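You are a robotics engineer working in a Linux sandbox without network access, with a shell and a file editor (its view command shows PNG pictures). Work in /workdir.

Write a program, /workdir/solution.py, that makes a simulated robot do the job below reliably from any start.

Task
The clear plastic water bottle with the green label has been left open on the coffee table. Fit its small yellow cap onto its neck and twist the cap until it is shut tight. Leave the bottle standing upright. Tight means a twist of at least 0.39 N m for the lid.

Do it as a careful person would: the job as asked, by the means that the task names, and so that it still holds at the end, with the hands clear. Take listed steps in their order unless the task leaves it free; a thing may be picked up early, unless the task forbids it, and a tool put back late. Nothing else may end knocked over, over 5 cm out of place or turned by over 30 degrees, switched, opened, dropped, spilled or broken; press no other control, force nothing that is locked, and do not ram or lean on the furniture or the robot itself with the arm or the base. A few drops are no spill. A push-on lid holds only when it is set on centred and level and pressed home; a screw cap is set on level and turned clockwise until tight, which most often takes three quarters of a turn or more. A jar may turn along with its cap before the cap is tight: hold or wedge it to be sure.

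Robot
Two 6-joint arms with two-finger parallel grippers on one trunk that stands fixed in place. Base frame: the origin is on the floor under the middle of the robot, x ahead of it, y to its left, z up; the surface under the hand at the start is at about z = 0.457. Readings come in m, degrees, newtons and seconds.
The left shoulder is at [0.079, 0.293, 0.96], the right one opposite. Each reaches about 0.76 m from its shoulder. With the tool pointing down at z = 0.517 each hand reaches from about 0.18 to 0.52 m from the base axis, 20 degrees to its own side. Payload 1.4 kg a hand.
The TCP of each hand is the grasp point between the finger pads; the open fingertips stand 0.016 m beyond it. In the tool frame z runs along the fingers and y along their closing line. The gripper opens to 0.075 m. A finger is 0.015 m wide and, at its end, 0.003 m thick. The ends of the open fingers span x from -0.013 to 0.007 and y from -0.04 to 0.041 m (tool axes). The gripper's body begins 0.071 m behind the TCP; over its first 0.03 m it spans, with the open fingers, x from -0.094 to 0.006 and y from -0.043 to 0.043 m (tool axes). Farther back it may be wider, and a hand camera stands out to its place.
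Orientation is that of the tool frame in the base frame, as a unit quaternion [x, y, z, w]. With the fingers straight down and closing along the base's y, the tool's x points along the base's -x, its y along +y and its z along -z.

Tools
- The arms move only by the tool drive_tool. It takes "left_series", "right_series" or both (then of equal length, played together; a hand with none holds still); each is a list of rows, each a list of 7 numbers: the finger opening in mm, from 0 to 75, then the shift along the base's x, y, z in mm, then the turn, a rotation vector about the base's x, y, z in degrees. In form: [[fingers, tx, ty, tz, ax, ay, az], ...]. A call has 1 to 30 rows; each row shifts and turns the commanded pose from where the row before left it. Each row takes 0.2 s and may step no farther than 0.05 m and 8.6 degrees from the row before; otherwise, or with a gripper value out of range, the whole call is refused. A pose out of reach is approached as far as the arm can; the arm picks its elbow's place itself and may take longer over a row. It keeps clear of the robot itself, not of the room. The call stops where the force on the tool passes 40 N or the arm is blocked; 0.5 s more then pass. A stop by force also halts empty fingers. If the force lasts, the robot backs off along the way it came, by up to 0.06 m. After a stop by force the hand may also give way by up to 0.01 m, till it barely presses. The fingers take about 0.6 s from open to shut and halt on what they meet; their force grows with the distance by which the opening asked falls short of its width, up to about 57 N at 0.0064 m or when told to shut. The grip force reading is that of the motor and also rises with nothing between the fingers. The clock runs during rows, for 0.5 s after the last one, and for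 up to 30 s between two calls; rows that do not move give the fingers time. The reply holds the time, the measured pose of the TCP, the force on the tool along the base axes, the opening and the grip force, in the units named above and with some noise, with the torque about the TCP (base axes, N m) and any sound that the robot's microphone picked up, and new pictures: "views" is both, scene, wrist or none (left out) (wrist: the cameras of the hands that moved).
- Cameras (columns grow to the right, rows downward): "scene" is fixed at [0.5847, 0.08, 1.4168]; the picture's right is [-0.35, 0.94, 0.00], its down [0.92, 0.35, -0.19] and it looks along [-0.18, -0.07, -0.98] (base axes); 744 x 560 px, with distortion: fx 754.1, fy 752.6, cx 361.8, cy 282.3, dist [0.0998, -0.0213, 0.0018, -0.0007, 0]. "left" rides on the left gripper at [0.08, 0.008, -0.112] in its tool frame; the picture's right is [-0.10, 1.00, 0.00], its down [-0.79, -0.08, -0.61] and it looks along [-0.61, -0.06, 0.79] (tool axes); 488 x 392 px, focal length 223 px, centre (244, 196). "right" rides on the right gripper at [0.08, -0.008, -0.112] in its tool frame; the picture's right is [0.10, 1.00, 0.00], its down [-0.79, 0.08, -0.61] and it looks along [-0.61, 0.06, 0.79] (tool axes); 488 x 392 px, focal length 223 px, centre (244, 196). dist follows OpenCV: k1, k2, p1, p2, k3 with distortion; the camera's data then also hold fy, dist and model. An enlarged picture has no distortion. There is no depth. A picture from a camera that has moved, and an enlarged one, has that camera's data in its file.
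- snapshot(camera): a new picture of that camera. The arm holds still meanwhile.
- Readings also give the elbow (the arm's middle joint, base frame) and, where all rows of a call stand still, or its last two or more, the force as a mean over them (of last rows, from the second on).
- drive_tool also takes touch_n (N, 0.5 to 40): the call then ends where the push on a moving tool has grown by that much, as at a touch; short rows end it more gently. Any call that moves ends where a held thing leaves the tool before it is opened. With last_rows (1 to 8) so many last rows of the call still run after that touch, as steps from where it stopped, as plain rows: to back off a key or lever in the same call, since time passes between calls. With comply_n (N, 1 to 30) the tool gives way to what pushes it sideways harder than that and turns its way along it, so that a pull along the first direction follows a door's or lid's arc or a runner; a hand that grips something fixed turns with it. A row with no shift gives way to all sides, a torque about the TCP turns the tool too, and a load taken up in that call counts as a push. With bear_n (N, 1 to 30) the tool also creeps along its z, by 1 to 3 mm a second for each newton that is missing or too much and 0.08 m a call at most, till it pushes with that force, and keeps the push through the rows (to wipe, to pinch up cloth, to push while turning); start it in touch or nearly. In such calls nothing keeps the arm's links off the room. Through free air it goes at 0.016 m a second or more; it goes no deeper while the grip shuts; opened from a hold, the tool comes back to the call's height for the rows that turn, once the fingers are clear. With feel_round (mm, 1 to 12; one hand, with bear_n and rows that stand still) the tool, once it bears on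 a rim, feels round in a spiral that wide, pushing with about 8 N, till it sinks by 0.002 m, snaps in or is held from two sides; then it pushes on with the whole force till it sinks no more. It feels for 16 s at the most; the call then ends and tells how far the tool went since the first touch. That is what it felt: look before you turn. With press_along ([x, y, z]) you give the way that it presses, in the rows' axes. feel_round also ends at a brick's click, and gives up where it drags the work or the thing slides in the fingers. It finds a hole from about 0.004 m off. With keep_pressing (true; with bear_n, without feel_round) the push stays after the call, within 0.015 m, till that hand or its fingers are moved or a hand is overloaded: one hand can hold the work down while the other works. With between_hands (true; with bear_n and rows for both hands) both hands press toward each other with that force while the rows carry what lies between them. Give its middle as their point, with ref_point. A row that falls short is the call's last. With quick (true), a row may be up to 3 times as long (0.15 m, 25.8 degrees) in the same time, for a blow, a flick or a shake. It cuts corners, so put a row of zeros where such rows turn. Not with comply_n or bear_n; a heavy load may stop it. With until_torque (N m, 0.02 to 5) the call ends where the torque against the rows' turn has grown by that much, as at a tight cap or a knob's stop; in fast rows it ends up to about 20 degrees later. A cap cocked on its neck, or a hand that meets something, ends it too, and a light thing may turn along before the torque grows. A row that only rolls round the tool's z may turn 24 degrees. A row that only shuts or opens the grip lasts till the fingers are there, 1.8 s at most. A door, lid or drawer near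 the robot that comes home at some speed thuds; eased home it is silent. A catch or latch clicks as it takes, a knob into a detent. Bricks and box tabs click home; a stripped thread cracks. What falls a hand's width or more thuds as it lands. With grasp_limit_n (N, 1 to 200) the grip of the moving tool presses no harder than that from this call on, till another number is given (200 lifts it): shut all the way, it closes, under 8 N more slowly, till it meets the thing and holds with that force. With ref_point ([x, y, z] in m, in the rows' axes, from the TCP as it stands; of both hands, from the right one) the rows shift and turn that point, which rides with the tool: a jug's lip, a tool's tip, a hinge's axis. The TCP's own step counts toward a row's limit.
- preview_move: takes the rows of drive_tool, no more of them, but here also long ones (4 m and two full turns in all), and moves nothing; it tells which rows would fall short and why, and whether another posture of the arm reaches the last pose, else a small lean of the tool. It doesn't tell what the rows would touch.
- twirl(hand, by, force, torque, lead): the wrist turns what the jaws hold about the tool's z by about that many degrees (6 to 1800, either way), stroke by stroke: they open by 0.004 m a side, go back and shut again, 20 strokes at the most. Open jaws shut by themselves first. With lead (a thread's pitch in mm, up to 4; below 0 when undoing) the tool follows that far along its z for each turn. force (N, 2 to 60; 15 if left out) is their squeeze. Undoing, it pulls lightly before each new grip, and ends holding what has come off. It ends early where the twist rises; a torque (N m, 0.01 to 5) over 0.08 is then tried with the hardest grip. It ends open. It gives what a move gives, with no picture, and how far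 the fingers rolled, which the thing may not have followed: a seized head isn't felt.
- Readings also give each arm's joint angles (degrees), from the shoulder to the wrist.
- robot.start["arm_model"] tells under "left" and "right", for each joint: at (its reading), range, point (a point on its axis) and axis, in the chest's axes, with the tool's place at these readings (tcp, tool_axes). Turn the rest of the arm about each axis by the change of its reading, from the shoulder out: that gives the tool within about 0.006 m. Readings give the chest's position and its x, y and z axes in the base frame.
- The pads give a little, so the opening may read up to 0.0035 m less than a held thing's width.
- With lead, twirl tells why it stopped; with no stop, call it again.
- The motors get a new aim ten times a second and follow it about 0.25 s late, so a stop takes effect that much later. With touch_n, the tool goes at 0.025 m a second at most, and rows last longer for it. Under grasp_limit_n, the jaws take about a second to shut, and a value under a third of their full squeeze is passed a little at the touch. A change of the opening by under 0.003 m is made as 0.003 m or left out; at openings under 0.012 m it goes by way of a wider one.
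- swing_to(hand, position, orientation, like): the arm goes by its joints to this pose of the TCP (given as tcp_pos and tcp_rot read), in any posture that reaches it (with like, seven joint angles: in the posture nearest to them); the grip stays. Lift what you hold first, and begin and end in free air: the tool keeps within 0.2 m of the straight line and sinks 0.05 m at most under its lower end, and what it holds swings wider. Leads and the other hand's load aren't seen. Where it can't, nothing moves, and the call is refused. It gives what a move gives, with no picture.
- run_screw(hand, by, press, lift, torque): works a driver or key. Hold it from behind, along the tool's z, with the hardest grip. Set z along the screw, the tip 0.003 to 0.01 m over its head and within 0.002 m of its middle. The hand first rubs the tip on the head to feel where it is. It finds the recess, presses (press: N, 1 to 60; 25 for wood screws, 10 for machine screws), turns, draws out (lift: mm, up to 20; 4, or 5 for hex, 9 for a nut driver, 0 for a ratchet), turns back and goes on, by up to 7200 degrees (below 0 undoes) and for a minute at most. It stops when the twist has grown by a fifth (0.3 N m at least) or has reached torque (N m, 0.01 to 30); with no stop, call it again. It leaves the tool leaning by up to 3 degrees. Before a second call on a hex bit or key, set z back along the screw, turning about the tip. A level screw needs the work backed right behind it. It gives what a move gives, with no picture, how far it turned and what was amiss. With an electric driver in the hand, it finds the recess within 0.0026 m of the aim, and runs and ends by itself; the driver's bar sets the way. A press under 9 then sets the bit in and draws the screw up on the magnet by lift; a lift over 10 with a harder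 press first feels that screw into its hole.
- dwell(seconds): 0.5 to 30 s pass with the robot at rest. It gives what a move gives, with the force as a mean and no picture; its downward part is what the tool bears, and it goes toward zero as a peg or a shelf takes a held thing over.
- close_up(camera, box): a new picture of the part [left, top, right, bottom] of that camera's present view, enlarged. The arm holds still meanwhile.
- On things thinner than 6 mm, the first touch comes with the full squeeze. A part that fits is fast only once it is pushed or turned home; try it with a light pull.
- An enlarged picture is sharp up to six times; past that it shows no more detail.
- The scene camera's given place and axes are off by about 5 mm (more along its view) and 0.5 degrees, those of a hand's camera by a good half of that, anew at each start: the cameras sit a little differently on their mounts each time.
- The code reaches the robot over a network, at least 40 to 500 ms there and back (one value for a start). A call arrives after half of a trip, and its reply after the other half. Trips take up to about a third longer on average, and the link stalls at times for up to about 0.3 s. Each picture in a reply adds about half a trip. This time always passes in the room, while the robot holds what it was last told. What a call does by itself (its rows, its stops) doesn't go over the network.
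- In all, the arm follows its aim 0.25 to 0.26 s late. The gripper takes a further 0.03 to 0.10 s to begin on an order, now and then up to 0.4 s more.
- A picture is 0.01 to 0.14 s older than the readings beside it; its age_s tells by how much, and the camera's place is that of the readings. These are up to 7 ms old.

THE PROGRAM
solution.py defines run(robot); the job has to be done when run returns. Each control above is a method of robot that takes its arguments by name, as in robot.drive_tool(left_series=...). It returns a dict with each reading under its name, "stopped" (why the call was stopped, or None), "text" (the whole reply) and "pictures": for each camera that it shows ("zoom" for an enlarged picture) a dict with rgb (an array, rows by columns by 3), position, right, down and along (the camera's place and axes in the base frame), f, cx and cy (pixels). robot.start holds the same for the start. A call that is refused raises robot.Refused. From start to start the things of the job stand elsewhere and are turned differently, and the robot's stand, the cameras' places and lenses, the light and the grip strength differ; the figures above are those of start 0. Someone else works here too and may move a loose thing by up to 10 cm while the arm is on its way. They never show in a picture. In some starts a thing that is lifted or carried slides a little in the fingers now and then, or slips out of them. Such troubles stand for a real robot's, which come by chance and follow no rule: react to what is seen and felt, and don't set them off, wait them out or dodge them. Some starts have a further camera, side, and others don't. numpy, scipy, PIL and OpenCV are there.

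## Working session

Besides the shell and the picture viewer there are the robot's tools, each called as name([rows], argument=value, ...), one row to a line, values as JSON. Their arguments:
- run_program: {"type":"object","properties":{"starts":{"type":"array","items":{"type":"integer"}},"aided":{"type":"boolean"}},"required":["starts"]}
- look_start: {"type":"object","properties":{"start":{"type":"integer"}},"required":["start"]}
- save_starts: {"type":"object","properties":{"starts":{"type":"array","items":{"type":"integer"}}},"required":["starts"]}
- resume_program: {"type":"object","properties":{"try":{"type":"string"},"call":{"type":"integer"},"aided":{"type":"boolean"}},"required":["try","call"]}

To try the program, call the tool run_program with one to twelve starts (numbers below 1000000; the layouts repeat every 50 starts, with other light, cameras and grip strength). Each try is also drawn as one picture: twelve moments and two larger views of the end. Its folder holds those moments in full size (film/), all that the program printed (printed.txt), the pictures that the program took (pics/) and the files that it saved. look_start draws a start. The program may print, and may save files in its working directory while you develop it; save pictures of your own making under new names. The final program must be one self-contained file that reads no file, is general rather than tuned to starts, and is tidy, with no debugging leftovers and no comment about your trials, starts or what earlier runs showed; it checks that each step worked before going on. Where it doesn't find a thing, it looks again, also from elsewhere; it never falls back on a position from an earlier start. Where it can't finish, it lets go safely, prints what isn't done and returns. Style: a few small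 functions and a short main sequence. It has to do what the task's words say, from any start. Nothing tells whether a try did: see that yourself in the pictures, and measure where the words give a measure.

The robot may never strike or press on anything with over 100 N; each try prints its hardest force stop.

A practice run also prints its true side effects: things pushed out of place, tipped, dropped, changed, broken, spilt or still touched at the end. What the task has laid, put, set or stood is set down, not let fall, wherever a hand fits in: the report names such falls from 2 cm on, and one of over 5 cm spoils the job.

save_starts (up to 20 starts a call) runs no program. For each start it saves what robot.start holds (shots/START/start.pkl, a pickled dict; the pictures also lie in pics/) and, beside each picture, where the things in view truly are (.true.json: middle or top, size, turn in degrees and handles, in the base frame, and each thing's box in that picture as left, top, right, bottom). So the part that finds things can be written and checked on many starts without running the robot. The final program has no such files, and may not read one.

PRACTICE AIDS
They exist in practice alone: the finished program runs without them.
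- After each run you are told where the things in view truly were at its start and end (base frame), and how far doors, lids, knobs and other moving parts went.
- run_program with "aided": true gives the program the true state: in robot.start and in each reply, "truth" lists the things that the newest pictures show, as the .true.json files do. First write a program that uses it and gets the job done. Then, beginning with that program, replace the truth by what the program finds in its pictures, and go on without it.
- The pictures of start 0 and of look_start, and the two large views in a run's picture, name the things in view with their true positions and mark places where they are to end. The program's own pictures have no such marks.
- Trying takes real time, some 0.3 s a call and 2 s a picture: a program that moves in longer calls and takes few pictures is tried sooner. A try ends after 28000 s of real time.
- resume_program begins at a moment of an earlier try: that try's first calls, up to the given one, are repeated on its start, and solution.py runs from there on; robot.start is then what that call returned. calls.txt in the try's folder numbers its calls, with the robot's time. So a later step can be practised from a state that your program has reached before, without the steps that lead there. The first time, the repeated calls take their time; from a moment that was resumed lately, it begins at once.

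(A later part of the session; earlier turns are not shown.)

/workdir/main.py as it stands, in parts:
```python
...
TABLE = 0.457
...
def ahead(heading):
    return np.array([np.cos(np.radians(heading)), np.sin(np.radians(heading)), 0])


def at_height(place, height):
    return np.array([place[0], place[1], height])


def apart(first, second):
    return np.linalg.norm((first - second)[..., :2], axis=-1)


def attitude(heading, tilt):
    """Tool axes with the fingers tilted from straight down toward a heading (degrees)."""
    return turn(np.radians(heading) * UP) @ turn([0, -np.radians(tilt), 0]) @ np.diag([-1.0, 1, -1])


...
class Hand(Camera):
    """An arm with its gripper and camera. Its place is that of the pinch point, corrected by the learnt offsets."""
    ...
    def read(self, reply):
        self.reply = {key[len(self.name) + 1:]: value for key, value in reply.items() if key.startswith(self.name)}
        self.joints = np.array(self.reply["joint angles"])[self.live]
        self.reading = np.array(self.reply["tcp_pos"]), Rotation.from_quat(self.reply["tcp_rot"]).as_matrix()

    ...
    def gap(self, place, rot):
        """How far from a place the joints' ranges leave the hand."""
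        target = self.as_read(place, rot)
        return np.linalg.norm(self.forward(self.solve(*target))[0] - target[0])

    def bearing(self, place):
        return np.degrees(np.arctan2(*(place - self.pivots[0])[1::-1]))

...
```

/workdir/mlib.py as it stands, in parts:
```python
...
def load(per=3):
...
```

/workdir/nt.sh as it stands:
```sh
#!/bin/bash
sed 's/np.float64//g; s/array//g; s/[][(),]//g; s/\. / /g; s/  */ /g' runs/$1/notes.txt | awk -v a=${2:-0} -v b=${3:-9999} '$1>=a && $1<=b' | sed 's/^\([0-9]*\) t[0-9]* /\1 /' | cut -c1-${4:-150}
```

```bash
cd /workdir && rm stop.txt; for r in 88 138 188 238; do echo == $r; ./nt.sh 059_start$r 0 230 170 | awk '/CARRY_BOTTLE/{p=1} /PICK_CAP|SURVEY/{p=0} p' | grep -v 'fingers\|grain\|choose\|nudge\|CARRY\|carry' | sed 's/| lid.*bot/| bot/'; done
```

```text
== 88
15 measure bottle ok 388 242.4 651 d 5.9 -1.7 -6 lean -0 -0 q0.84 l0.94 | bot 391 250 563 y-33 t0
17 settle left 386.7 243.9 674.8 miss 4 -1 4 1 -1 2 sag -0.2 -0 0.1 -0.6 -0.1 -0 
19 settle left 387.8 244.7 653.7 miss 0 -1 0 sag -0 -0.1 0 -0.3 -0.1 -0 
20 grip 0 48 left 388.5 244.3 654.2 lag -0 -0.4 1.8 F -1.1 0.1 1.5 w 0.0259 44.0
21 appr 4.5 388.5 244.2 663.9 miss 0 0.1 0.3 lag -20.1 2.6 -17.7 tilt 45.6 | bot 390 250 573 y-33 t0
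22 appr 4.5 436.3 96.9 665.6 miss -1.3 1.9 -1.4 lag -17.5 8.4 -14.5 tilt 45.8 | bot 438 107 573 y-27 t0
23 appr 4.5 437 98.2 656.1 miss -2 0.6 -1.9 lag -19 9 -14.9 tilt 45.4 | bot 437 107 564 y-28 t0
24 appr 0 436.5 97.6 654.9 miss 0.5 0.6 -0.7 lag -0.8 -0.5 3.3 tilt 45.4 | bot 437 107 564 y-28 t1
25 grip 55 left 437.4 97.8 655.3 lag 0.1 -0.4 3.7 F -2.7 0.7 3.8 w 0.0551 0.1
26 ENDS 0 0 0 | bot 437 107 563 y-28 t0
== 138
15 measure bottle ok 405 250.7 658.9 d -1.3 -0 1.9 lean 0 -0 q0.76 l0.78 | bot 391 250 563 y-33 t0
16 settle left 406 251.3 685.1 miss -1 -1 0 sag 0 0.2 0.1 -0.7 0.3 -0 
18 settle left 403.2 251.5 659.7 miss 0 -1 1 sag 0 0 0.1 -0.4 -0 -0 
19 grip 0 48 left 404.1 251.2 658.9 lag 0.6 0.3 0.7 F -0.4 0.5 2.1 w 0.0258 44.3
20 appr 4.5 402.5 250.8 668.7 miss 1.6 0.4 0.2 lag -21.2 2.6 -17.7 tilt 45.2 | bot 388 249 572 y-34 t0
21 appr 4.5 437.1 99.2 671.1 miss -0.3 1.2 -2.2 lag -17.1 9.5 -12.9 tilt 45.5 | bot 425 104 572 y-33 t0
22 appr 4.5 437.2 100.7 661.9 miss -0.3 -0.3 -3 lag -19.1 10.5 -12.9 tilt 45.6 | bot 424 104 564 y-34 t1
23 appr 0 438.4 100.4 661.4 miss -1.2 0.2 -2.5 lag 1.2 0.2 4.7 tilt 46.0 | bot 425 103 564 y-34 t1
24 grip 55 left 438.4 100.3 661.3 lag 1.2 0.1 4.6 F -1.1 0.6 2.9 w 0.0549 0.1
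25 ENDS 0 0 0 | bot 424 105 563 y-34 t0
== 188
16 measure bottle ok 388.9 248.3 651.7 d 5.5 -1.1 -5.3 lean 0 -0 q0.77 l0.83 | bot 391 250 563 y-33 t0
17 settle left 387.7 248.6 677 miss 1 0 1 sag -0.1 0 -0.2 -0.1 -0.3 -0.1
19 settle left 387.3 249.2 653 miss 0 0 1 sag -0.1 -0.2 -0.2 0.2 -0.2 0 
20 grip 0 48 left 388.1 249.2 652.7 lag -0.6 -0.3 1.1 F 0.7 -0.1 0.6 w 0.0258 44.7
21 appr 4.5 387.8 248.1 663.1 miss 0.3 1.1 -0.4 lag -21 1.8 -16.7 tilt 45.2 | bot 390 249 573 y-33 t0
22 appr 4.5 435.6 97.1 664.4 miss -1.1 1.1 -1.7 lag -18 10.1 -14.8 tilt 45.6 | bot 436 100 575 y-30 t1
23 appr 4.5 434.7 98.4 653.3 miss -0.2 -0.2 -0.6 lag -21.1 10.7 -16.7 tilt 45.2 | bot 434 100 564 y-30 t1
24 appr 0 434.3 98.5 652.7 miss 0.4 -0.1 0 lag 0.4 -0.3 3 tilt 45.1 | bot 434 100 564 y-30 t0
25 grip 55 left 434.3 98.4 652.6 lag 0.4 -0.4 2.9 F -1.3 0.7 3.1 w 0.0545 0.1
26 ENDS 0 0 0 | bot 434 101 563 y-30 t0
== 238
16 measure bottle ok 389.2 249.3 653.9 d 3.9 -1.1 -3.1 lean -0 -0 q0.80 l0.73 | bot 391 250 563 y-33 t0
17 settle left 387.5 248.6 679.2 miss 2 1 1 sag -0.1 -0 0.2 -0.7 0.1 -0 
19 settle left 389.1 249.7 657.1 miss -1 -1 0 sag -0.1 0 0.1 -0.5 -0.1 -0 
20 grip 0 48 left 390.9 250.2 657.1 lag 1.5 0.3 1.6 F 0.6 0.5 3.1 w 0.0258 44.8
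21 appr 4.5 390.7 249.3 666.9 miss 0.2 0.9 0.2 lag -19.9 2.2 -17.8 tilt 45.5 | bot 389 249 573 y-34 t0
22 appr 4.5 437.7 100.3 667.8 miss -1.3 1.1 -0.7 lag -16.9 9.2 -15.4 tilt 46.0 | bot 438 104 573 y-33 t0
23 appr 4.5 437.3 100.1 658.2 miss -0.8 1.3 -1.1 lag -19.2 9.1 -15.9 tilt 45.7 | bot 437 104 564 y-33 t0
24 appr 0 438.4 100.6 657.7 miss -1.1 -0.5 -0.6 lag 2 0.1 3.5 tilt 45.9 | bot 437 103 564 y-33 t1
25 grip 55 left 438.7 99.8 657.5 lag 2.3 -0.7 3.3 F -2.0 0.7 2.9 w 0.0547 0.0
26 ENDS 0 0 0 | bot 436 104 563 y-33 t0
```

```bash
cd /workdir && cat > rg.py <<'E'
import pickle,numpy as np
from main import *
L=pickle.load(open('runs/058_start88/log.pkl','rb'))
class R: start=L[0][2]
h=Hand(R,'right'); h.read(L[9][2])
print(h.pivots[0],h.joints)
for name,p in dict(l3=(.593,.05),l5=(.576,.066),l38=(.391,.25),l14=(.47,.207),l27=(.467,.215),l0=(.564,.136),x=(.47,.23),l33=(.472,.252),y=(.52,.28),near=(.26,-.047),n2=(.269,.069),n3=(.32,.173),r=(.372,-.064)).items():
    p=np.array([*p,TABLE+.128]); b=h.bearing(p)
    print(name,'%.3f'%apart(p,h.pivots[0]),[round(1000*h.gap(p+s*ahead(b),attitude(b,82)),1) for s in (0,.01,.02,.03,.04)],[round(1000*h.gap(p+s*ahead(b),attitude(b+15,82)),1) for s in (0,.01,.02,.03)],[round(1000*h.gap(at_height(p,.657)+s*ahead(b),attitude(b,45)),1) for s in (0,.01,.02,.03)])
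E
python3 rg.py
```

```text
Traceback (most recent call last):
  File "/workdir/rg.py", line 5, in <module>
    h=Hand(R,'right'); h.read(L[9][2])
                       ~~~~~~^^^^^^^^^
  File "/workdir/main.py", line 326, in read
    self.joints = np.array(self.reply["joint angles"])[self.live]
                           ~~~~~~~~~~^^^^^^^^^^^^^^^^
KeyError: 'joint angles'
```

```bash
cd /workdir && wc -l main.py && sed -n 1,330p main.py
```

```text
980 main.py
"""Fit the yellow cap on the water bottle and twist it tight.

One hand picks the cap and sets it on the neck, the right hand then holds the bottle, and the left hand twists.
A bottle that stands too near or too far for that is moved to a better spot, and back again once it is shut.
Places are those of the scene camera's frame; each arm learns its own offsets to it from its pictures.
"""
import re
from collections import namedtuple

import cv2
import numpy as np
from scipy.optimize import least_squares
from scipy.spatial.transform import Rotation

TABLE = 0.457
CRUISE = TABLE + 0.29
UP = np.array([0.0, 0.0, 1.0])
PINCH = np.array([0.002, 0.0, 0.012])
FINGER = np.array([[7, 54, -36], [7, 44.4, -13], [7, 39.6, 12], [-8, 37.5, 13], [-34.6, 37.5, -26]]) / 1000
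ZONE = np.array([[x, y, TABLE + z] for x in (0.2, 0.72) for y in (-0.26, 0.32) for z in (0, 0.2)])
LOOKOUTS = [np.array([x, y, TABLE]) for x, y in ((0.52, -0.06), (0.46, 0.12), (0.34, 0.0))]
WORKPLACE = np.array([0.44, 0.08, TABLE])
SWERVES = 0, 0, 20, -20, 0, 40, -40, 0  # degrees by which each attempt varies the hands' headings
SEATED, ON_RIM = 0.0133, 0.0195  # heights of the cap's centre over the collar's
LEAN = 8  # degrees by which the cap's near edge hangs low as it is set on
TWIST = 0.47  # N m, with a margin over what counts as tight
WEIGHT, BORNE = 4.5, 2.7  # N: the bottle's weight, and the part of it that the hand takes while sliding it
LONG_REACH = 0.63  # m from its shoulder up to which the right hand works on the bottle
LEAST_BEND = 28  # degrees at the elbow; a straighter arm is unsteady
LOW_SHOULDER = 108  # degrees from which on the shoulder may meet its stop, as its reading can be off
STIFFNESS = np.array([80, 80, 80, 10, 10, 10])  # N m for each radian by which a joint gives
FRICTION = np.array([0.2, 0.6, 0.25, 0.25, 0.3, 0.25])  # degrees by which each joint trails its command

# Outlines are strokes of (radius, first angle, last angle, first level, last level, points) in mm and degrees.
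Shape = namedtuple("Shape", "name height fillet wall front strokes")
SIDES = (14.6, -85, -85, -4, 3, 6), (14.6, 85, 85, 3, -4, 6)
TOP, SKIRT = (14.5, -100, -260, 5, 5, 20), (14.6, 80, -80, -5.2, -5.2, 24)
CAP = Shape("cap", TABLE + 0.0065, 0.0015, 0.004, 0.008, (*SIDES, TOP, SKIRT))
CAP_FROM_ASIDE = CAP._replace(
    fillet=0.0007, strokes=((15.3, -85, -85, -4, 3, 6), (15.3, 85, 85, 3, -4, 6), (15.5, 80, -80, -6, -6, 24)))
CAPPED = Shape("bottle", TABLE + 0.212, 0.0015, 0.002, 0.008, (*SIDES, TOP, (14.5, 70, -70, -12.5, -12.5, 16)))
CAPPED_FROM_NEAR = CAPPED._replace(strokes=((14.6, -85, -85, -5, 3, 10), (14.6, 85, 85, 3, -5, 10), TOP))
CAPPED_FROM_BELOW = CAPPED._replace(strokes=(*SIDES, (14.5, -80, 80, 5, 5, 14)))
COLLAR_FROM_ASIDE = Shape("bottle", TABLE + 0.2, 0.0005, 0.0014, 0.0145, (
    (15.5, 88, -88, -1.5, -1.5, 24), (15.5, -85, -85, -1, 1.5, 4),
    (14.5, -60, 60, 1.5, 1.5, 14), (15.5, 85, 85, 1.5, -1, 4)))
COLLAR = COLLAR_FROM_ASIDE._replace(
    strokes=(*COLLAR_FROM_ASIDE.strokes, (15.5, -92, -115, 1.5, 1.5, 5), (15.5, 115, 92, 1.5, 1.5, 5)))


class Trouble(Exception):
    """A step did not work out."""


def unit(vectors):
    return vectors / (np.linalg.norm(vectors, axis=-1, keepdims=True) + 1e-12)


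def turn(vector):
    return cv2.Rodrigues(np.asarray(vector, float))[0]


def turn_between(start, end):
    return Rotation.from_matrix(end @ start.T).as_rotvec()


def ahead(heading):
    return np.array([np.cos(np.radians(heading)), np.sin(np.radians(heading)), 0])


def at_height(place, height):
    return np.array([place[0], place[1], height])


def apart(first, second):
    return np.linalg.norm((first - second)[..., :2], axis=-1)


def attitude(heading, tilt):
    """Tool axes with the fingers tilted from straight down toward a heading (degrees)."""
    return turn(np.radians(heading) * UP) @ turn([0, -np.radians(tilt), 0]) @ np.diag([-1.0, 1, -1])


def axes_of(pic):
    return np.array([pic["right"], pic["down"], pic["along"]]).T


def posed(pic, position, axes):
    return dict(pic, position=position, right=axes[:, 0], down=axes[:, 1], along=axes[:, 2])


def shifted(pic, error):
    return posed(pic, pic["position"] + error[:3], turn(error[3:]) @ axes_of(pic))


def project(pic, points):
    local = (points - pic["position"]) @ axes_of(pic)
    flat = local[..., :2] / np.maximum(local[..., 2:], 1e-3)
    if "dist" in pic:
        r2 = np.minimum(np.square(flat).sum(-1, keepdims=True), 4)
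        flat = flat * (1 + pic["dist"][0] * r2 + pic["dist"][1] * r2 ** 2)
    return flat * [pic["f"], pic.get("fy", pic["f"])] + [pic["cx"] - 0.5, pic["cy"] - 0.5]


def sample(pic, image, points):
    pixels = project(pic, points).astype(np.float32)
    return cv2.remap(image.astype(np.float32), pixels[..., 0], pixels[..., 1], cv2.INTER_LINEAR)


def blur(image, sigma):
    return cv2.GaussianBlur(image.astype(np.float32), (0, 0), sigma)


def plane(middle, spread, step):
    x, y = np.mgrid[-spread:spread:step, -spread:spread:step]
    return middle + np.dstack([x, y, 0 * x])


def bare_wood(pic, grid):
    """Brightness of a picture on a grid of the table's plane, and where that is bare wood not seen too flatly."""
    colours, rays = sample(pic, pic["rgb"], grid), grid - pic["position"]
    red, green, blue = np.moveaxis(blur(colours, 1), -1, 0) + 1
    mask = (abs(red / green - 1.5) < 0.35) & (abs(green / blue - 1.38) < 0.33) & (red > 25)
    mask = cv2.erode(cv2.morphologyEx(mask.astype(np.float32), cv2.MORPH_OPEN, np.ones((15, 15))), np.ones((7, 7)))
    return np.log(colours.sum(-1) + 10), mask * (np.linalg.norm(rays, axis=-1) < -3 * rays[..., 2])


def grain(shade, mask, scale):
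    fine, coarse = (blur(shade * mask, sigma) / (blur(mask, sigma) + 1e-3) for sigma in (scale, 4 * scale))
    return fine - coarse


def best_shift(fixed, moving, reach=30):
    """The shift in grid steps that lays the grain of one view of the wood best over that of another."""
    a, b = (np.sign(grain(shade, mask, 4)) * mask for shade, mask in (fixed, moving))
    fit = cv2.matchTemplate(np.pad(a, reach), b, cv2.TM_CCORR)
    return np.array(np.unravel_index(fit.argmax(), fit.shape)) - reach


def match_grain(scene, pic, step=0.002):
    """Error of a hand camera's pose and its covariance, by laying its view of the wood over the scene's."""
    grid, prior = plane(at_height(ZONE.mean(0), TABLE), 0.34, step), np.diag(np.repeat([0.02, 0.1], 3) ** -2)
    fixed, wood = bare_wood(scene, grid)
    error = np.r_[step * best_shift((fixed, wood), bare_wood(pic, grid)), np.zeros(4)]
    for scale in [8] * 4 + [5] * 4 + [3] * 3 + [2] * 3 + [1.3] * 4:
        moving, mask = bare_wood(shifted(pic, error), grid)
        used = cv2.erode(wood * mask, np.ones((5, 5))) > 0
        if used.sum() < 1500:
            return None
        a, b = (g / g[used].std() for g in (grain(shade, wood * mask, scale) for shade in (fixed, moving)))
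        slope, misfit = np.dstack(np.gradient((a + b) / 2, step))[used], (b - a)[used]
        rays = grid[used] - pic["position"] - error[:3]
        slope = np.c_[slope, -(slope * rays[:, :2]).sum(1) / rays[:, 2]]
        jac = -np.c_[slope, np.cross(rays, slope)]
        weight = 1 / (5 * np.median(abs(misfit)) ** 2 + misfit ** 2) / (5 * scale ** 2)
        spread = np.linalg.inv(jac.T * weight @ jac + prior)
        error -= spread @ (jac.T * weight @ misfit + prior @ error)
    sure = np.sign(a * b)[used].mean() > 0.33 and np.trace(spread[:3, :3]) < 0.003 ** 2
    return (error, spread) if sure else None


def edge_normals(lines, eye):
    return unit(np.cross(np.gradient(lines, axis=-2), lines - eye))


def any_edges(colours, _normals=None):
    return np.linalg.norm(np.gradient(colours, axis=1), axis=-1)


def fit_edges(pic, image, edges, outline, start, reaches, freedom):
    """Place and turn (six numbers) that lay an outline on the picture's edges, and the share of it that fits."""
    pose, prior = np.array(start), np.diag(np.array(freedom) ** -2.0)
    for reach in reaches:
        points, normals = outline(pose)
        steps = np.linspace(-reach, reach, 25)
        fall = edges(sample(pic, image, points[:, None] + steps[:, None] * normals[:, None]), normals)
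        peak = (fall - 0.6 * fall.max(1, keepdims=True)).clip(0) + 1e-9
        offset, trust = peak @ steps / peak.sum(1), np.minimum(fall.max(1) / (np.median(fall.max(1)) + 1e-9), 1)
        jac, step = np.c_[normals, np.cross(points - pose[:3], normals)], np.zeros(6)
        for _ in range(5):
            weight = trust / ((reach / 4) ** 2 + (offset - jac @ step) ** 2)
            step = np.linalg.solve(jac.T * weight @ jac + prior, jac.T @ (weight * offset) + prior @ (start - pose))
        pose += step
    return pose, np.mean(trust * (abs(offset - jac @ step) < reach / 3))


def match_fingers(pic, place, rot):
    """How far the wide open fingers appear from where they belong, in the tool's axes."""
    lines = [np.linspace(*FINGER[k:k + 2], 11)[1:-1][::-side] * [1, side, 1] for side in (1, -1) for k in (0, 1, 3)]
    lines, image = place + (np.array(lines) - PINCH) @ rot.T, blur(np.log(pic["rgb"] + 20.0), 0.7)
    points, normals = lines.reshape(-1, 3), edge_normals(lines, pic["position"]).reshape(-1, 3)
    shifts = np.mgrid[-9:10, -9:10, -9:10:3].reshape(3, -1).T / 1000 @ axes_of(pic).T
    inner, outer = (sample(pic, image, points + shifts[:, None] + reach * normals) for reach in (-0.001, 0.001))
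    best = shifts[np.linalg.norm(inner - outer, axis=-1).clip(0, 0.4).mean(1).argmax()]
    pose, share = fit_edges(pic, image, any_edges, lambda pose: (points + pose[:3], normals), np.r_[best, 0, 0, 0],
                            (0.002, 0.0015, 0.0015), [0.005] * 3 + [1e-6] * 3)
    return pose[:3] @ rot if share > 0.55 else None


def outline_of(shape, centres, eye, axis=UP):
    """Points on the outline of a round shape as the eye sees it, and their outward normals."""
    centres = centres[..., None, :]
    near = unit(eye - centres - ((eye - centres) @ axis)[..., None] * axis)
    lines = []
    for radius, first, last, low, high, count in shape.strokes:
        angles, levels = np.radians(np.linspace([first], [last], count)), np.linspace([low], [high], count)
        spokes = np.cos(angles) * near + np.sin(angles) * np.cross(axis, near)
        lines.append(centres + (radius * spokes + levels * axis) / 1000)
    normals = np.concatenate([edge_normals(line, eye) for line in lines], -2)
    return np.concatenate(lines, -2) + shape.fillet * normals, normals


def yellow(colours):
    red, green, blue = np.moveaxis(colours, -1, 0)
    return green - blue - 0.3 * abs(red - 1.2 * green)


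def yellow_edges(colours, normals):
    """How sharply the yellow ends along each row. Glare bleaches flanks and top, so there brightness counts too."""
    ending, dimming = (-np.gradient([yellow(colours), colours[..., 1]], axis=2)).clip(0)
    return ending + (normals[:, 2:] > -0.5) * (0.3 * dimming + 0.2 * any_edges(colours))


def likeness(pic, shape, centres):
    """For each centre, how far the shape there is yellow inside and not outside, nor in a ring's hole (0 to 1)."""
    colours, scores = blur(pic["rgb"], 0.8), np.zeros(len(centres))
    image = yellow(colours)
    purity = image / (colours[..., 1] + 30)
    front = centres + shape.front * unit(at_height(pic["position"], centres[0, 2]) - centres)
    hopeful = np.flatnonzero(sample(pic, purity, front.reshape(-1, 1, 3)) > 0.15)
    if len(hopeful):
        points, normals = outline_of(shape, centres[hopeful], pic["position"])
        inside, outside, hole = (sample(pic, image, points + out * normals) for out in (-shape.wall, 0.002, -0.0055))
        contrast = inside - (np.maximum(outside, hole) if shape is COLLAR else outside)
        edged = (2 * contrast / (abs(inside).mean(1, keepdims=True) + 15)).clip(-0.5, 1).mean(1)
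        scores[hopeful] = edged * (sample(pic, purity, points - shape.wall * normals).mean(1) / 0.27).clip(0, 1)
    return scores


def candidates(pic, shape, middle, spread):
    """The few likeliest centres of a shape at its usual height."""
    centres = plane(at_height(middle, shape.height), spread, 0.0015).reshape(-1, 3)
    scores = np.concatenate([likeness(pic, shape, part) for part in np.array_split(centres, len(centres) // 30000 + 1)])
    for _ in range(3):
        best = centres[scores.argmax()]
        if scores.max() > 0.2:
            yield best
        scores[apart(centres, best) < 0.03] = 0


def measure(pic, shape, guess, leaning=False):
    """Centre and lean of a shape that a close-up shows near the guess, or None.

    A wide search may catch the edge of something behind the shape, so a narrow one is tried too.
    """
    def outline(pose):
        return outline_of(shape, pose[:3], pic["position"], turn(pose[3:]) @ UP)

    centres = guess + np.mgrid[-10:11, -10:11].reshape(2, -1).T / 1000 @ axes_of(pic).T[:2]
    scores, pixel = likeness(pic, shape, centres), np.linalg.norm(guess - pic["position"]) / pic["f"]
    merit = scores - 10 * np.linalg.norm(centres - guess, axis=1)
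    start, colours = np.r_[centres[merit > merit.max() - 0.03].mean(0), 0, 0, 0], blur(pic["rgb"], 0.8)
    freedom = [0.02] * 3 + [0.2 if leaning else 1e-6] * 3
    fits = [fit_edges(pic, colours, yellow_edges, outline, start, np.maximum(reaches, 3 * pixel), freedom)
            for reaches in ([0.003, 0.003, 0.002, 0.0015, 0.001, 0.001], [0.0012, 0.0012, 0.001, 0.001, 0.001])]
    pose, share = max(fits, key=lambda fit: fit[1])
    return pose if share > 0.5 and scores.max() > 0.4 else None


class Camera:
    """The scene camera."""

    def __init__(self, robot, name):
        self.robot, self.name, self.first = robot, name, robot.start["pictures"][name]

    def taken(self, pic):
        return pic

    def view(self):
        return self.first

    def look(self):
        return self.taken(self.robot.snapshot(camera=self.name)["pictures"][self.name])

    def close_up(self, *places):
        """An enlarged picture of these places and a little around them."""
        view = self.view()
        margin = 0.024 * (view["right"] + view["down"])
        corners = np.array([place + side * margin for place in places for side in (1, -1)])
        pixels, size = project(view, corners), np.array(view["rgb"].shape[1::-1])
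        half = size / 2 * np.clip((np.ptp(pixels, axis=0) / size).max(), 1 / 6, 0.98)
        middle = np.clip((pixels.min(0) + pixels.max(0)) / 2, half, size - half)
        box = [int(v) for v in (*(middle - half), *(middle + half))]
        return self.taken(self.robot.close_up(camera=self.name, box=box)["pictures"]["zoom"])

    def spot(self, pic, shape, middle=ZONE.mean(0), spread=0.32):
        """Where a shape is that shows in the picture, if a close-up bears out its outline and its height."""
        for guess in candidates(pic, shape, middle, spread):
            pose, eye = measure(self.close_up(guess), shape, guess), pic["position"]
            if pose is not None and abs(pose[2] - shape.height) < 0.02 + 0.022 * abs(eye[2] - shape.height):
                near = np.linalg.norm(guess - eye) < 0.2
                return pose[:3] if near else eye + (pose[:3] - eye) * (shape.height - eye[2]) / (pose[2] - eye[2])
        return None


class Hand(Camera):
    """An arm with its gripper and camera. Its place is that of the pinch point, corrected by the learnt offsets."""

    def __init__(self, robot, name):
        super().__init__(robot, name)
        model = {key: np.array(value, float) for key, value in robot.start["arm_model"][name].items()}
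        chest, self.live = np.array(robot.start["chest position"]), np.linalg.norm(model["axis"], axis=1) > 0.5
        self.zero, self.axes = model["at"][self.live], model["axis"][self.live]
        self.low, self.high = (model["range"][self.live] + [0.3, -0.3]).T
        self.low[2] = LEAST_BEND
        self.pivots, self.home = model["point"][self.live] + chest, (model["tcp"] + chest, model["tool_axes"].T)
        self.offsets, self.doubt = np.zeros(12), np.diag(np.repeat([0.02, 0.04, 0.01, 0.0035], 3) ** 2)
        self.read(robot.start)
        self.aim, self.sag, self.opening, self.other = self.reading, np.zeros(6), 75, None
        self.load = np.zeros(3)
        place, rot = self.reading
        self.mount = rot.T @ (self.first["position"] - place), rot.T @ axes_of(self.first)

    def read(self, reply):
        self.reply = {key[len(self.name) + 1:]: value for key, value in reply.items() if key.startswith(self.name)}
        self.joints = np.array(self.reply["joint angles"])[self.live]
        self.reading = np.array(self.reply["tcp_pos"]), Rotation.from_quat(self.reply["tcp_rot"]).as_matrix()

    def forward(self, joints):
        """Place, axes and Jacobian of the TCP at these joint readings."""
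```

```bash
cd /workdir && sed -n 330,660p main.py
```

```text
        """Place, axes and Jacobian of the TCP at these joint readings."""
        rot, shift, pivots, axes = np.eye(3), np.zeros(3), [], []
        for axis, pivot, angle in zip(self.axes, self.pivots, np.radians(joints - self.zero)):
            pivots.append(rot @ pivot + shift)
            axes.append(rot @ axis)
            rot = rot @ turn(axis * angle)
            shift = pivots[-1] - rot @ pivot
        place = rot @ self.home[0] + shift
        return place, rot @ self.home[1], np.vstack([np.cross(axes, place - pivots).T, np.transpose(axes)])

    def solve(self, place, rot):
        """Joint readings that come nearest to a pose of the TCP; its height counts most."""
        weight = np.array([1, 1, 3, 0.2, 0.2, 0.2])

        def miss(joints):
            now, now_rot, _ = self.forward(joints)
            return weight * np.r_[now - place, turn_between(rot, now_rot)]

        def slope(joints):
            return np.radians(weight[:, None] * self.forward(joints)[2])

        return least_squares(miss, self.joints.clip(self.low, self.high), slope, (self.low, self.high), max_nfev=40).x

    def joint_turns(self, place, rot):
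        """How far each joint has to turn to take the TCP from its reading to a pose."""
        now, now_rot, _ = self.forward(self.joints)
        return self.solve(now + place - self.reading[0], rot @ self.reading[1].T @ now_rot) - self.joints

    def reading_at(self, joints):
        """The pose of the TCP that would be read at these joint angles."""
        now, then = self.forward(self.joints), self.forward(joints)
        return self.reading[0] + then[0] - now[0], then[1] @ now[1].T @ self.reading[1]

    def gap(self, place, rot):
        """How far from a place the joints' ranges leave the hand."""
        target = self.as_read(place, rot)
        return np.linalg.norm(self.forward(self.solve(*target))[0] - target[0])

    def bearing(self, place):
        return np.degrees(np.arctan2(*(place - self.pivots[0])[1::-1]))

    def effect(self, joints, camera=None):
        """How the offsets (joints, arm's foot, camera mount) shift and turn the TCP or the camera."""
        place, rot, jac = self.forward(joints)
        if camera is not None:
            jac[:3] += np.cross(jac[3:].T, camera - place).T
        return np.hstack([jac, np.eye(6, 3), np.eye(6, 3) @ rot * (camera is not None)])

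    def pose(self):
        error = self.effect(self.joints) @ self.offsets
        rot = turn(error[3:]) @ self.reading[1]
        return self.reading[0] + error[:3] + rot @ PINCH, rot

    def as_read(self, place, rot):
        error = self.effect(self.solve(place - rot @ PINCH, rot)) @ self.offsets
        return place - rot @ PINCH - error[:3], turn(-error[3:]) @ rot

    def taken(self, pic):
        rot = Rotation.from_matrix(axes_of(pic) @ self.mount[1].T).as_matrix()
        self.reading = pic["position"] - rot @ self.mount[0], rot
        return self.view(pic)

    def view(self, pic=None):
        """A picture's data with the camera where it truly is now."""
        place, rot = self.reading
        pic = posed(pic or self.first, place + rot @ self.mount[0], rot @ self.mount[1])
        return shifted(pic, self.effect(self.joints, pic["position"]) @ self.offsets)

    def learn(self, effect, surprise, noise):
        gain = self.doubt @ effect.T @ np.linalg.inv(effect @ self.doubt @ effect.T + noise)
        self.offsets, self.doubt = self.offsets + gain @ surprise, self.doubt - gain @ effect @ self.doubt

    def calibrate(self, table, pic):
        """Learn the offsets from a picture just taken; gives it back with its pose put right."""
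        shift = match_fingers(self.view(pic), *self.pose()) if self.opening == 75 else None
        if shift is not None:
            self.learn(np.eye(12)[9:], -shift, 0.001 ** 2 * np.eye(3))
        found = match_grain(table, self.view(pic))
        if found:
            noise = 4 * found[1] + np.diag(np.repeat([0.0015, 0.004], 3) ** 2)
            self.learn(self.effect(self.joints, pic["position"]), found[0], noise)
        return self.view(pic)

    def series(self, aims):
        """The rows that take the commanded pose through these poses of the TCP."""
        return {self.name + "_series": [
            [float(v) for v in (self.opening, *1000 * (new[0] - old[0]), *np.degrees(turn_between(old[1], new[1])))]
            for old, new in zip([self.aim] + aims, aims)]}

    def shortfall(self, poses):
        """Roughly the mm by which the arm would miss these poses, each taken a little nearer and a little farther."""
        aims = [self.as_read(place + spare * ahead(self.bearing(place)), rot)
                for place, rot in poses for spare in (-0.012, 0.012)]
        preview = self.robot.preview_move(**self.series(aims))["text"]
        short = re.search(r"short: row ([^(]+).*?short by ([\d.]+) m and ([\d.]+)", preview)
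        return 4 + 1000 * float(short[2]) + float(short[3]) + 24 * short[1].count(",") if short else 0

    def drive(self, aims, **options):
        """Send the commanded pose through these poses of the TCP, one row each; tells whether all were in reach."""
        for part in (aims[first:first + 30] for first in range(0, len(aims), 30)):
            before, reply = self.joints, self.robot.drive_tool(**self.series(part), **options)
            self.read(reply)
            if reply["stopped"]:
                self.other.read(reply)
                self.aim, self.other.aim = self.reading, self.other.reading
                raise Trouble(reply["stopped"])
            if "out of reach" in reply["text"]:
                self.aim = self.reading
                return False
            self.aim = part[-1]
            self.learn_sag(self.joints - before)
        return True

    def learn_sag(self, turned):
        """A joint that has turned lags by its sag and its friction; one that sticks lags by anything near its sag."""
        lag = self.joint_turns(*self.aim)
        trailing = 0.4 * self.sag + 0.6 * (lag - np.sign(turned) * FRICTION)
        self.sag = np.where(abs(turned) > 0.25, trailing, self.sag.clip(lag - FRICTION, lag + FRICTION)).clip(-2, 2)

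    def glide(self, place, rot, step=0.035):
        """Take the commanded pose straight to a pose of the TCP, slowing down toward the end."""
        start, start_rot = self.aim
        swing, turns = turn_between(start_rot, rot), abs(self.joint_turns(place, rot)).max()
        rows = max(np.linalg.norm(place - start) / step, np.degrees(np.linalg.norm(swing)) / 8, turns / (250 * step))
        shares = np.sin(np.linspace(0, np.pi / 2, int(1.6 * rows) + 2)[1:])
        return self.drive([(start + (place - start) * share, turn(swing * share) @ start_rot) for share in shares])

    def move(self, place, rot, step=0.035):
        return self.glide(*self.as_read(place, rot), step)

    def approach(self, place, rot, step, weight=0):
        """Go toward a pose, leading the joints by their sag, friction and load; gives the reading to be expected."""
        need = self.joint_turns(*self.as_read(place, rot))
        droop = np.degrees(weight * self.forward(self.joints + need)[2][2] / STIFFNESS)
        lead = self.sag + droop + FRICTION * (need / 0.15).clip(-1, 1)
        command = self.solve(*self.forward(self.joints + need + lead)[:2])
        expected = self.reading_at(command - lead)
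        self.glide(*self.reading_at(command), step)
        return expected

    def settle(self, place, rot, within, step=0.035):
        """Go about that near to a pose, or to the nearest in reach; a shoulder that stays behind has met its stop."""
        for slack in np.linspace(1, 2.2, 7):
            sag, (goal, goal_rot) = self.sag, self.approach(place, rot, step)
            miss, askew = np.linalg.norm([goal - self.reading[0], turn_between(self.reading[1], goal_rot)], axis=1)
            if self.joints[1] > LOW_SHOULDER and self.joint_turns(*self.aim)[1] > 1.7:
                self.high[1], self.sag = self.joints[1] + 1, sag
            elif miss < slack * within and askew < slack * (0.01 + 5 * within):
                return

    def nudge(self, shift, step=0.035):
        self.glide(self.aim[0] + shift, self.aim[1], step)

    def rise(self):
        lacking = CRUISE - self.pose()[0][2]
        if lacking > 0.02:
            self.nudge(lacking * UP)

    def park(self):
        side = np.sign(self.pivots[0][1])
        place = np.array([0.33, 0.33 * side, CRUISE + 0.1])
        if apart(self.pose()[0], place) > 0.04:
            self.rise()
            self.move(place, attitude(-40 * side, 5), step=0.045)
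            if np.linalg.norm(self.aim[0] - self.reading[0]) > 0.014:
                self.aim = self.reading

    def clear_way(self):
        """Lift the hand high above the things on the table, and take the other one out of its way."""
        self.rise()
        self.other.park()

    def grip(self, opening, force=200):
        self.opening = opening
        self.drive([self.aim] * 2, grasp_limit_n=force)
        return self.reply["width"]

    def tilt(self):
        return np.degrees(np.arccos(-self.pose()[1][2, 2]))

    def heading(self):
        return np.degrees(np.arctan2(*self.pose()[1][1::-1, 2]))

    def has_cap(self):
        return self.opening == 0 and 0.023 < self.reply["width"] < 0.037


def room_for(hand, cap, heading, neck):
    """The gap between the bottle and a hand that comes down on the cap."""
    way, aside = ahead(heading), ahead(heading + 90)
    fingers = [(cap + side * 0.038 * aside, 0.012) for side in (1, -1)]
    body = [(cap - back * way, width) for back, width in ((0.04, 0.05), (0.08, 0.06), (0.15, 0.06))]
    forearm = body[-1][0] - 0.08 * ahead(hand.bearing(body[-1][0])), 0.05
    return min(apart(middle, neck) - width for middle, width in (*fingers, *body, forearm)) - 0.032


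def choose(hand, options):
    """The cheapest of (cost, poses, plan) and its cost, where falling short of the poses costs more."""
    best = np.inf, None
    for cost, poses, plan in sorted(options, key=lambda option: option[0]):
        if cost < best[0]:
            best = min(best, (cost + hand.shortfall(poses), plan))
    return best


def ways_to_pick(hand, cap, neck, swerve):
    """Headings for taking the cap, dearer close to the bottle; the tilt is flatter where that reaches farther."""
    beyond = cap + 0.005 * ahead(hand.bearing(cap))
    for heading in hand.bearing(cap) + np.arange(-75, 76, 15):
        room = 1000 * min(room_for(hand, cap, heading, neck), 0.025)
        if room > -13:
            tilt = 48 if hand.gap(beyond, attitude(heading, 45)) > 0.002 else 45
            poses = [(place, attitude(heading, tilt)) for place in (at_height(cap, CRUISE), cap)]
            yield 25 - room + abs(heading - hand.bearing(cap) - swerve) / 20, poses, (heading, tilt)


def ways_to_neck(hand, neck, swerve):
    """Headings for working on the bottle's neck; those along the arm cost least."""
    for heading in hand.bearing(neck) + np.arange(-75, 76, 15):
        poses = (at_height(neck, CRUISE), attitude(heading, 45)), (neck, attitude(heading, 45 + LEAN))
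        yield abs(heading - hand.bearing(neck) - swerve) / 10, poses, heading


def ways_to_hold(hand, cap, swerve):
    """Headings, tilts and heights for a hold on the bottle's waist, low enough to leave the cap to the other hand."""
    for rank, (tilt, height) in enumerate([(78, TABLE + 0.108), (72, TABLE + 0.098), (82, TABLE + 0.128)]):
        for heading in hand.bearing(cap) + np.arange(0, 76, 15):
            back, rot = cap - 0.1 * ahead(heading), attitude(heading, tilt)
            poses = [(back + 0.04 * UP, attitude(heading, 50)), *((at_height(at, height), rot) for at in (back, cap))]
            yield 3 * rank + abs(heading - hand.bearing(cap) - 40 - swerve) / 15, poses, (heading, tilt, height)


def ways_to_twist(hand, cap):
    """Tilts, first headings and sweeps of a stroke, each with room to spare outward and toward the other hand."""
    outward, across = cap + 0.015 * ahead(hand.bearing(cap)), cap - 0.02 * hand.other.pose()[1][:, 2]
    strokes = (10, 80, 160), (20, 70, 140), (10, 45, 125), (20, 40, 110), (0, 100, 130)
    for rank, (tilt, lead, sweep) in enumerate(strokes):
        first = hand.bearing(cap) + lead
        rots = [attitude(heading, tilt) for heading in np.linspace(first, first - sweep, 5)]
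        poses = [(cap + 0.08 * UP, rots[0]), *((outward, rot) for rot in rots), *((across, rot) for rot in rots[::-1])]
        yield rank / 2, poses, (tilt, first, sweep)


def free_spot(table, bottle):
    """A spot for the bottle on bare table, near the workplace and on the way there."""
    grid = plane(WORKPLACE, 0.2, 0.002)
    free = (bare_wood(table, grid)[1] > 0) | (apart(grid, bottle) < 0.06)
    room = 0.002 * cv2.distanceTransform(free.astype(np.uint8), cv2.DIST_L2, 3)
    cost = apart(grid, WORKPLACE) ** 2 / 0.04 + apart(grid, bottle) + 10 * (0.06 - room).clip(0)
    return grid.reshape(-1, 3)[cost.argmin()]


def sight(hand, *things):
    """Centres and leans of (shape, guess) pairs, from one close-up."""
    for _ in range(3):
        pic = hand.close_up(*(guess for _, guess in things))
        poses = [measure(pic, shape, at, shape is CAP_FROM_ASIDE and at[2] > TABLE + 0.1) for shape, at in things]
        lost = [shape.name for pose, (shape, _) in zip(poses, things) if pose is None]
        if not lost:
            return poses
    raise Trouble(f"the {lost[0]} is out of sight")


def take_cap(hand, shape, cap, rot, force):
    """Bring the open fingers down round the cap, or the bottle's neck, by sight and shut them."""
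    hand.opening = 55
    hand.settle(cap + 0.026 * UP, rot, 0.004, step=0.02)
    cap = sight(hand, (shape, cap))[0][:3]
    hand.settle(cap + (0.003 if cap[2] < TABLE + 0.1 else 0.001) * UP, rot, 0.0022, step=0.008)
    hand.grip(0, force)
    if not hand.has_cap():
        raise Trouble(f"the {shape.name} is not between the fingers")
    hand.load = (cap - hand.pose()[0]) @ rot * [1, 0, 1]
    return cap


def draw_cap_nearer(hand, rot):
    """Slide a cap that only the very fingertips have reached toward the arm, and take it afresh."""
    hand.settle(hand.pose()[0] - 0.035 * ahead(hand.heading()), rot, 0.004, step=0.008)
    cap = at_height(hand.pose()[0] + rot @ hand.load, CAP.height)
    hand.grip(55)
    return take_cap(hand, CAP_FROM_ASIDE, cap, rot, 20)


def sight_load(hand, neck):
    """Centre and lean of the held cap, and the collar's centre; keeps track of the cap's place in the fingers.

    The fingers' shade can make the cap seem smaller and so farther off, hence its distance is kept within the pads.
    """
    place, rot = hand.pose()
    cap, collar = sight(hand, (CAP_FROM_ASIDE, place + rot @ hand.load), (COLLAR_FROM_ASIDE, neck))
    ray = unit(cap[:3] - hand.view()["position"])
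    beyond = (cap[:3] - place) @ ray
    cap[:3] += ray * (np.clip(beyond, -0.005, 0.005) - beyond)
    hand.load = (hand.load + (cap[:3] - place) @ rot) / 2
    return cap, collar


def hover_cap(hand, neck, heading, rot, offset):
    """Steer the cap by sight to just over the mouth, at a small offset from it and with its near edge low.

    It only ever comes down, which keeps the joints' friction the same. Gives the collar's place.
    """
    def come_down():
        for height in 0.06, 0.038:
            hand.move(neck + height * UP - rot @ hand.load, rot)

    sightings = [neck]
    come_down()
    for _ in range(14):
        cap, collar = sight_load(hand, neck)
        sightings.append(collar[:3])
        neck, askew = np.median(sightings[-5:], axis=0), cap[3:] - np.radians(LEAN) * ahead(heading - 90)
        miss = neck + offset + (ON_RIM + 0.0045) * UP - cap[:3]
        if miss[2] < -0.008 and np.linalg.norm(askew) > 0.08:
            rot = turn(-askew) @ rot
            come_down()
        elif miss[2] > -0.002 and abs(miss @ ahead(heading)) < 0.0018 and abs(miss @ ahead(heading + 90)) < 0.001:
            break
        else:
            hand.nudge(at_height(0.6 * miss, np.clip(miss[2], -0.005, 0)))
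    if np.linalg.norm(miss) > 0.006:
        raise Trouble("the cap does not get over the bottle's mouth")
    return neck


def height_over(hand, cap, collar):
    """How high the cap stands over the collar, taking the two to be equally far from the camera."""
    eye = hand.view()["position"]
    return cap[2] - eye[2] - (collar[2] - eye[2]) * apart(cap[:3], eye) / apart(collar[:3], eye)
```

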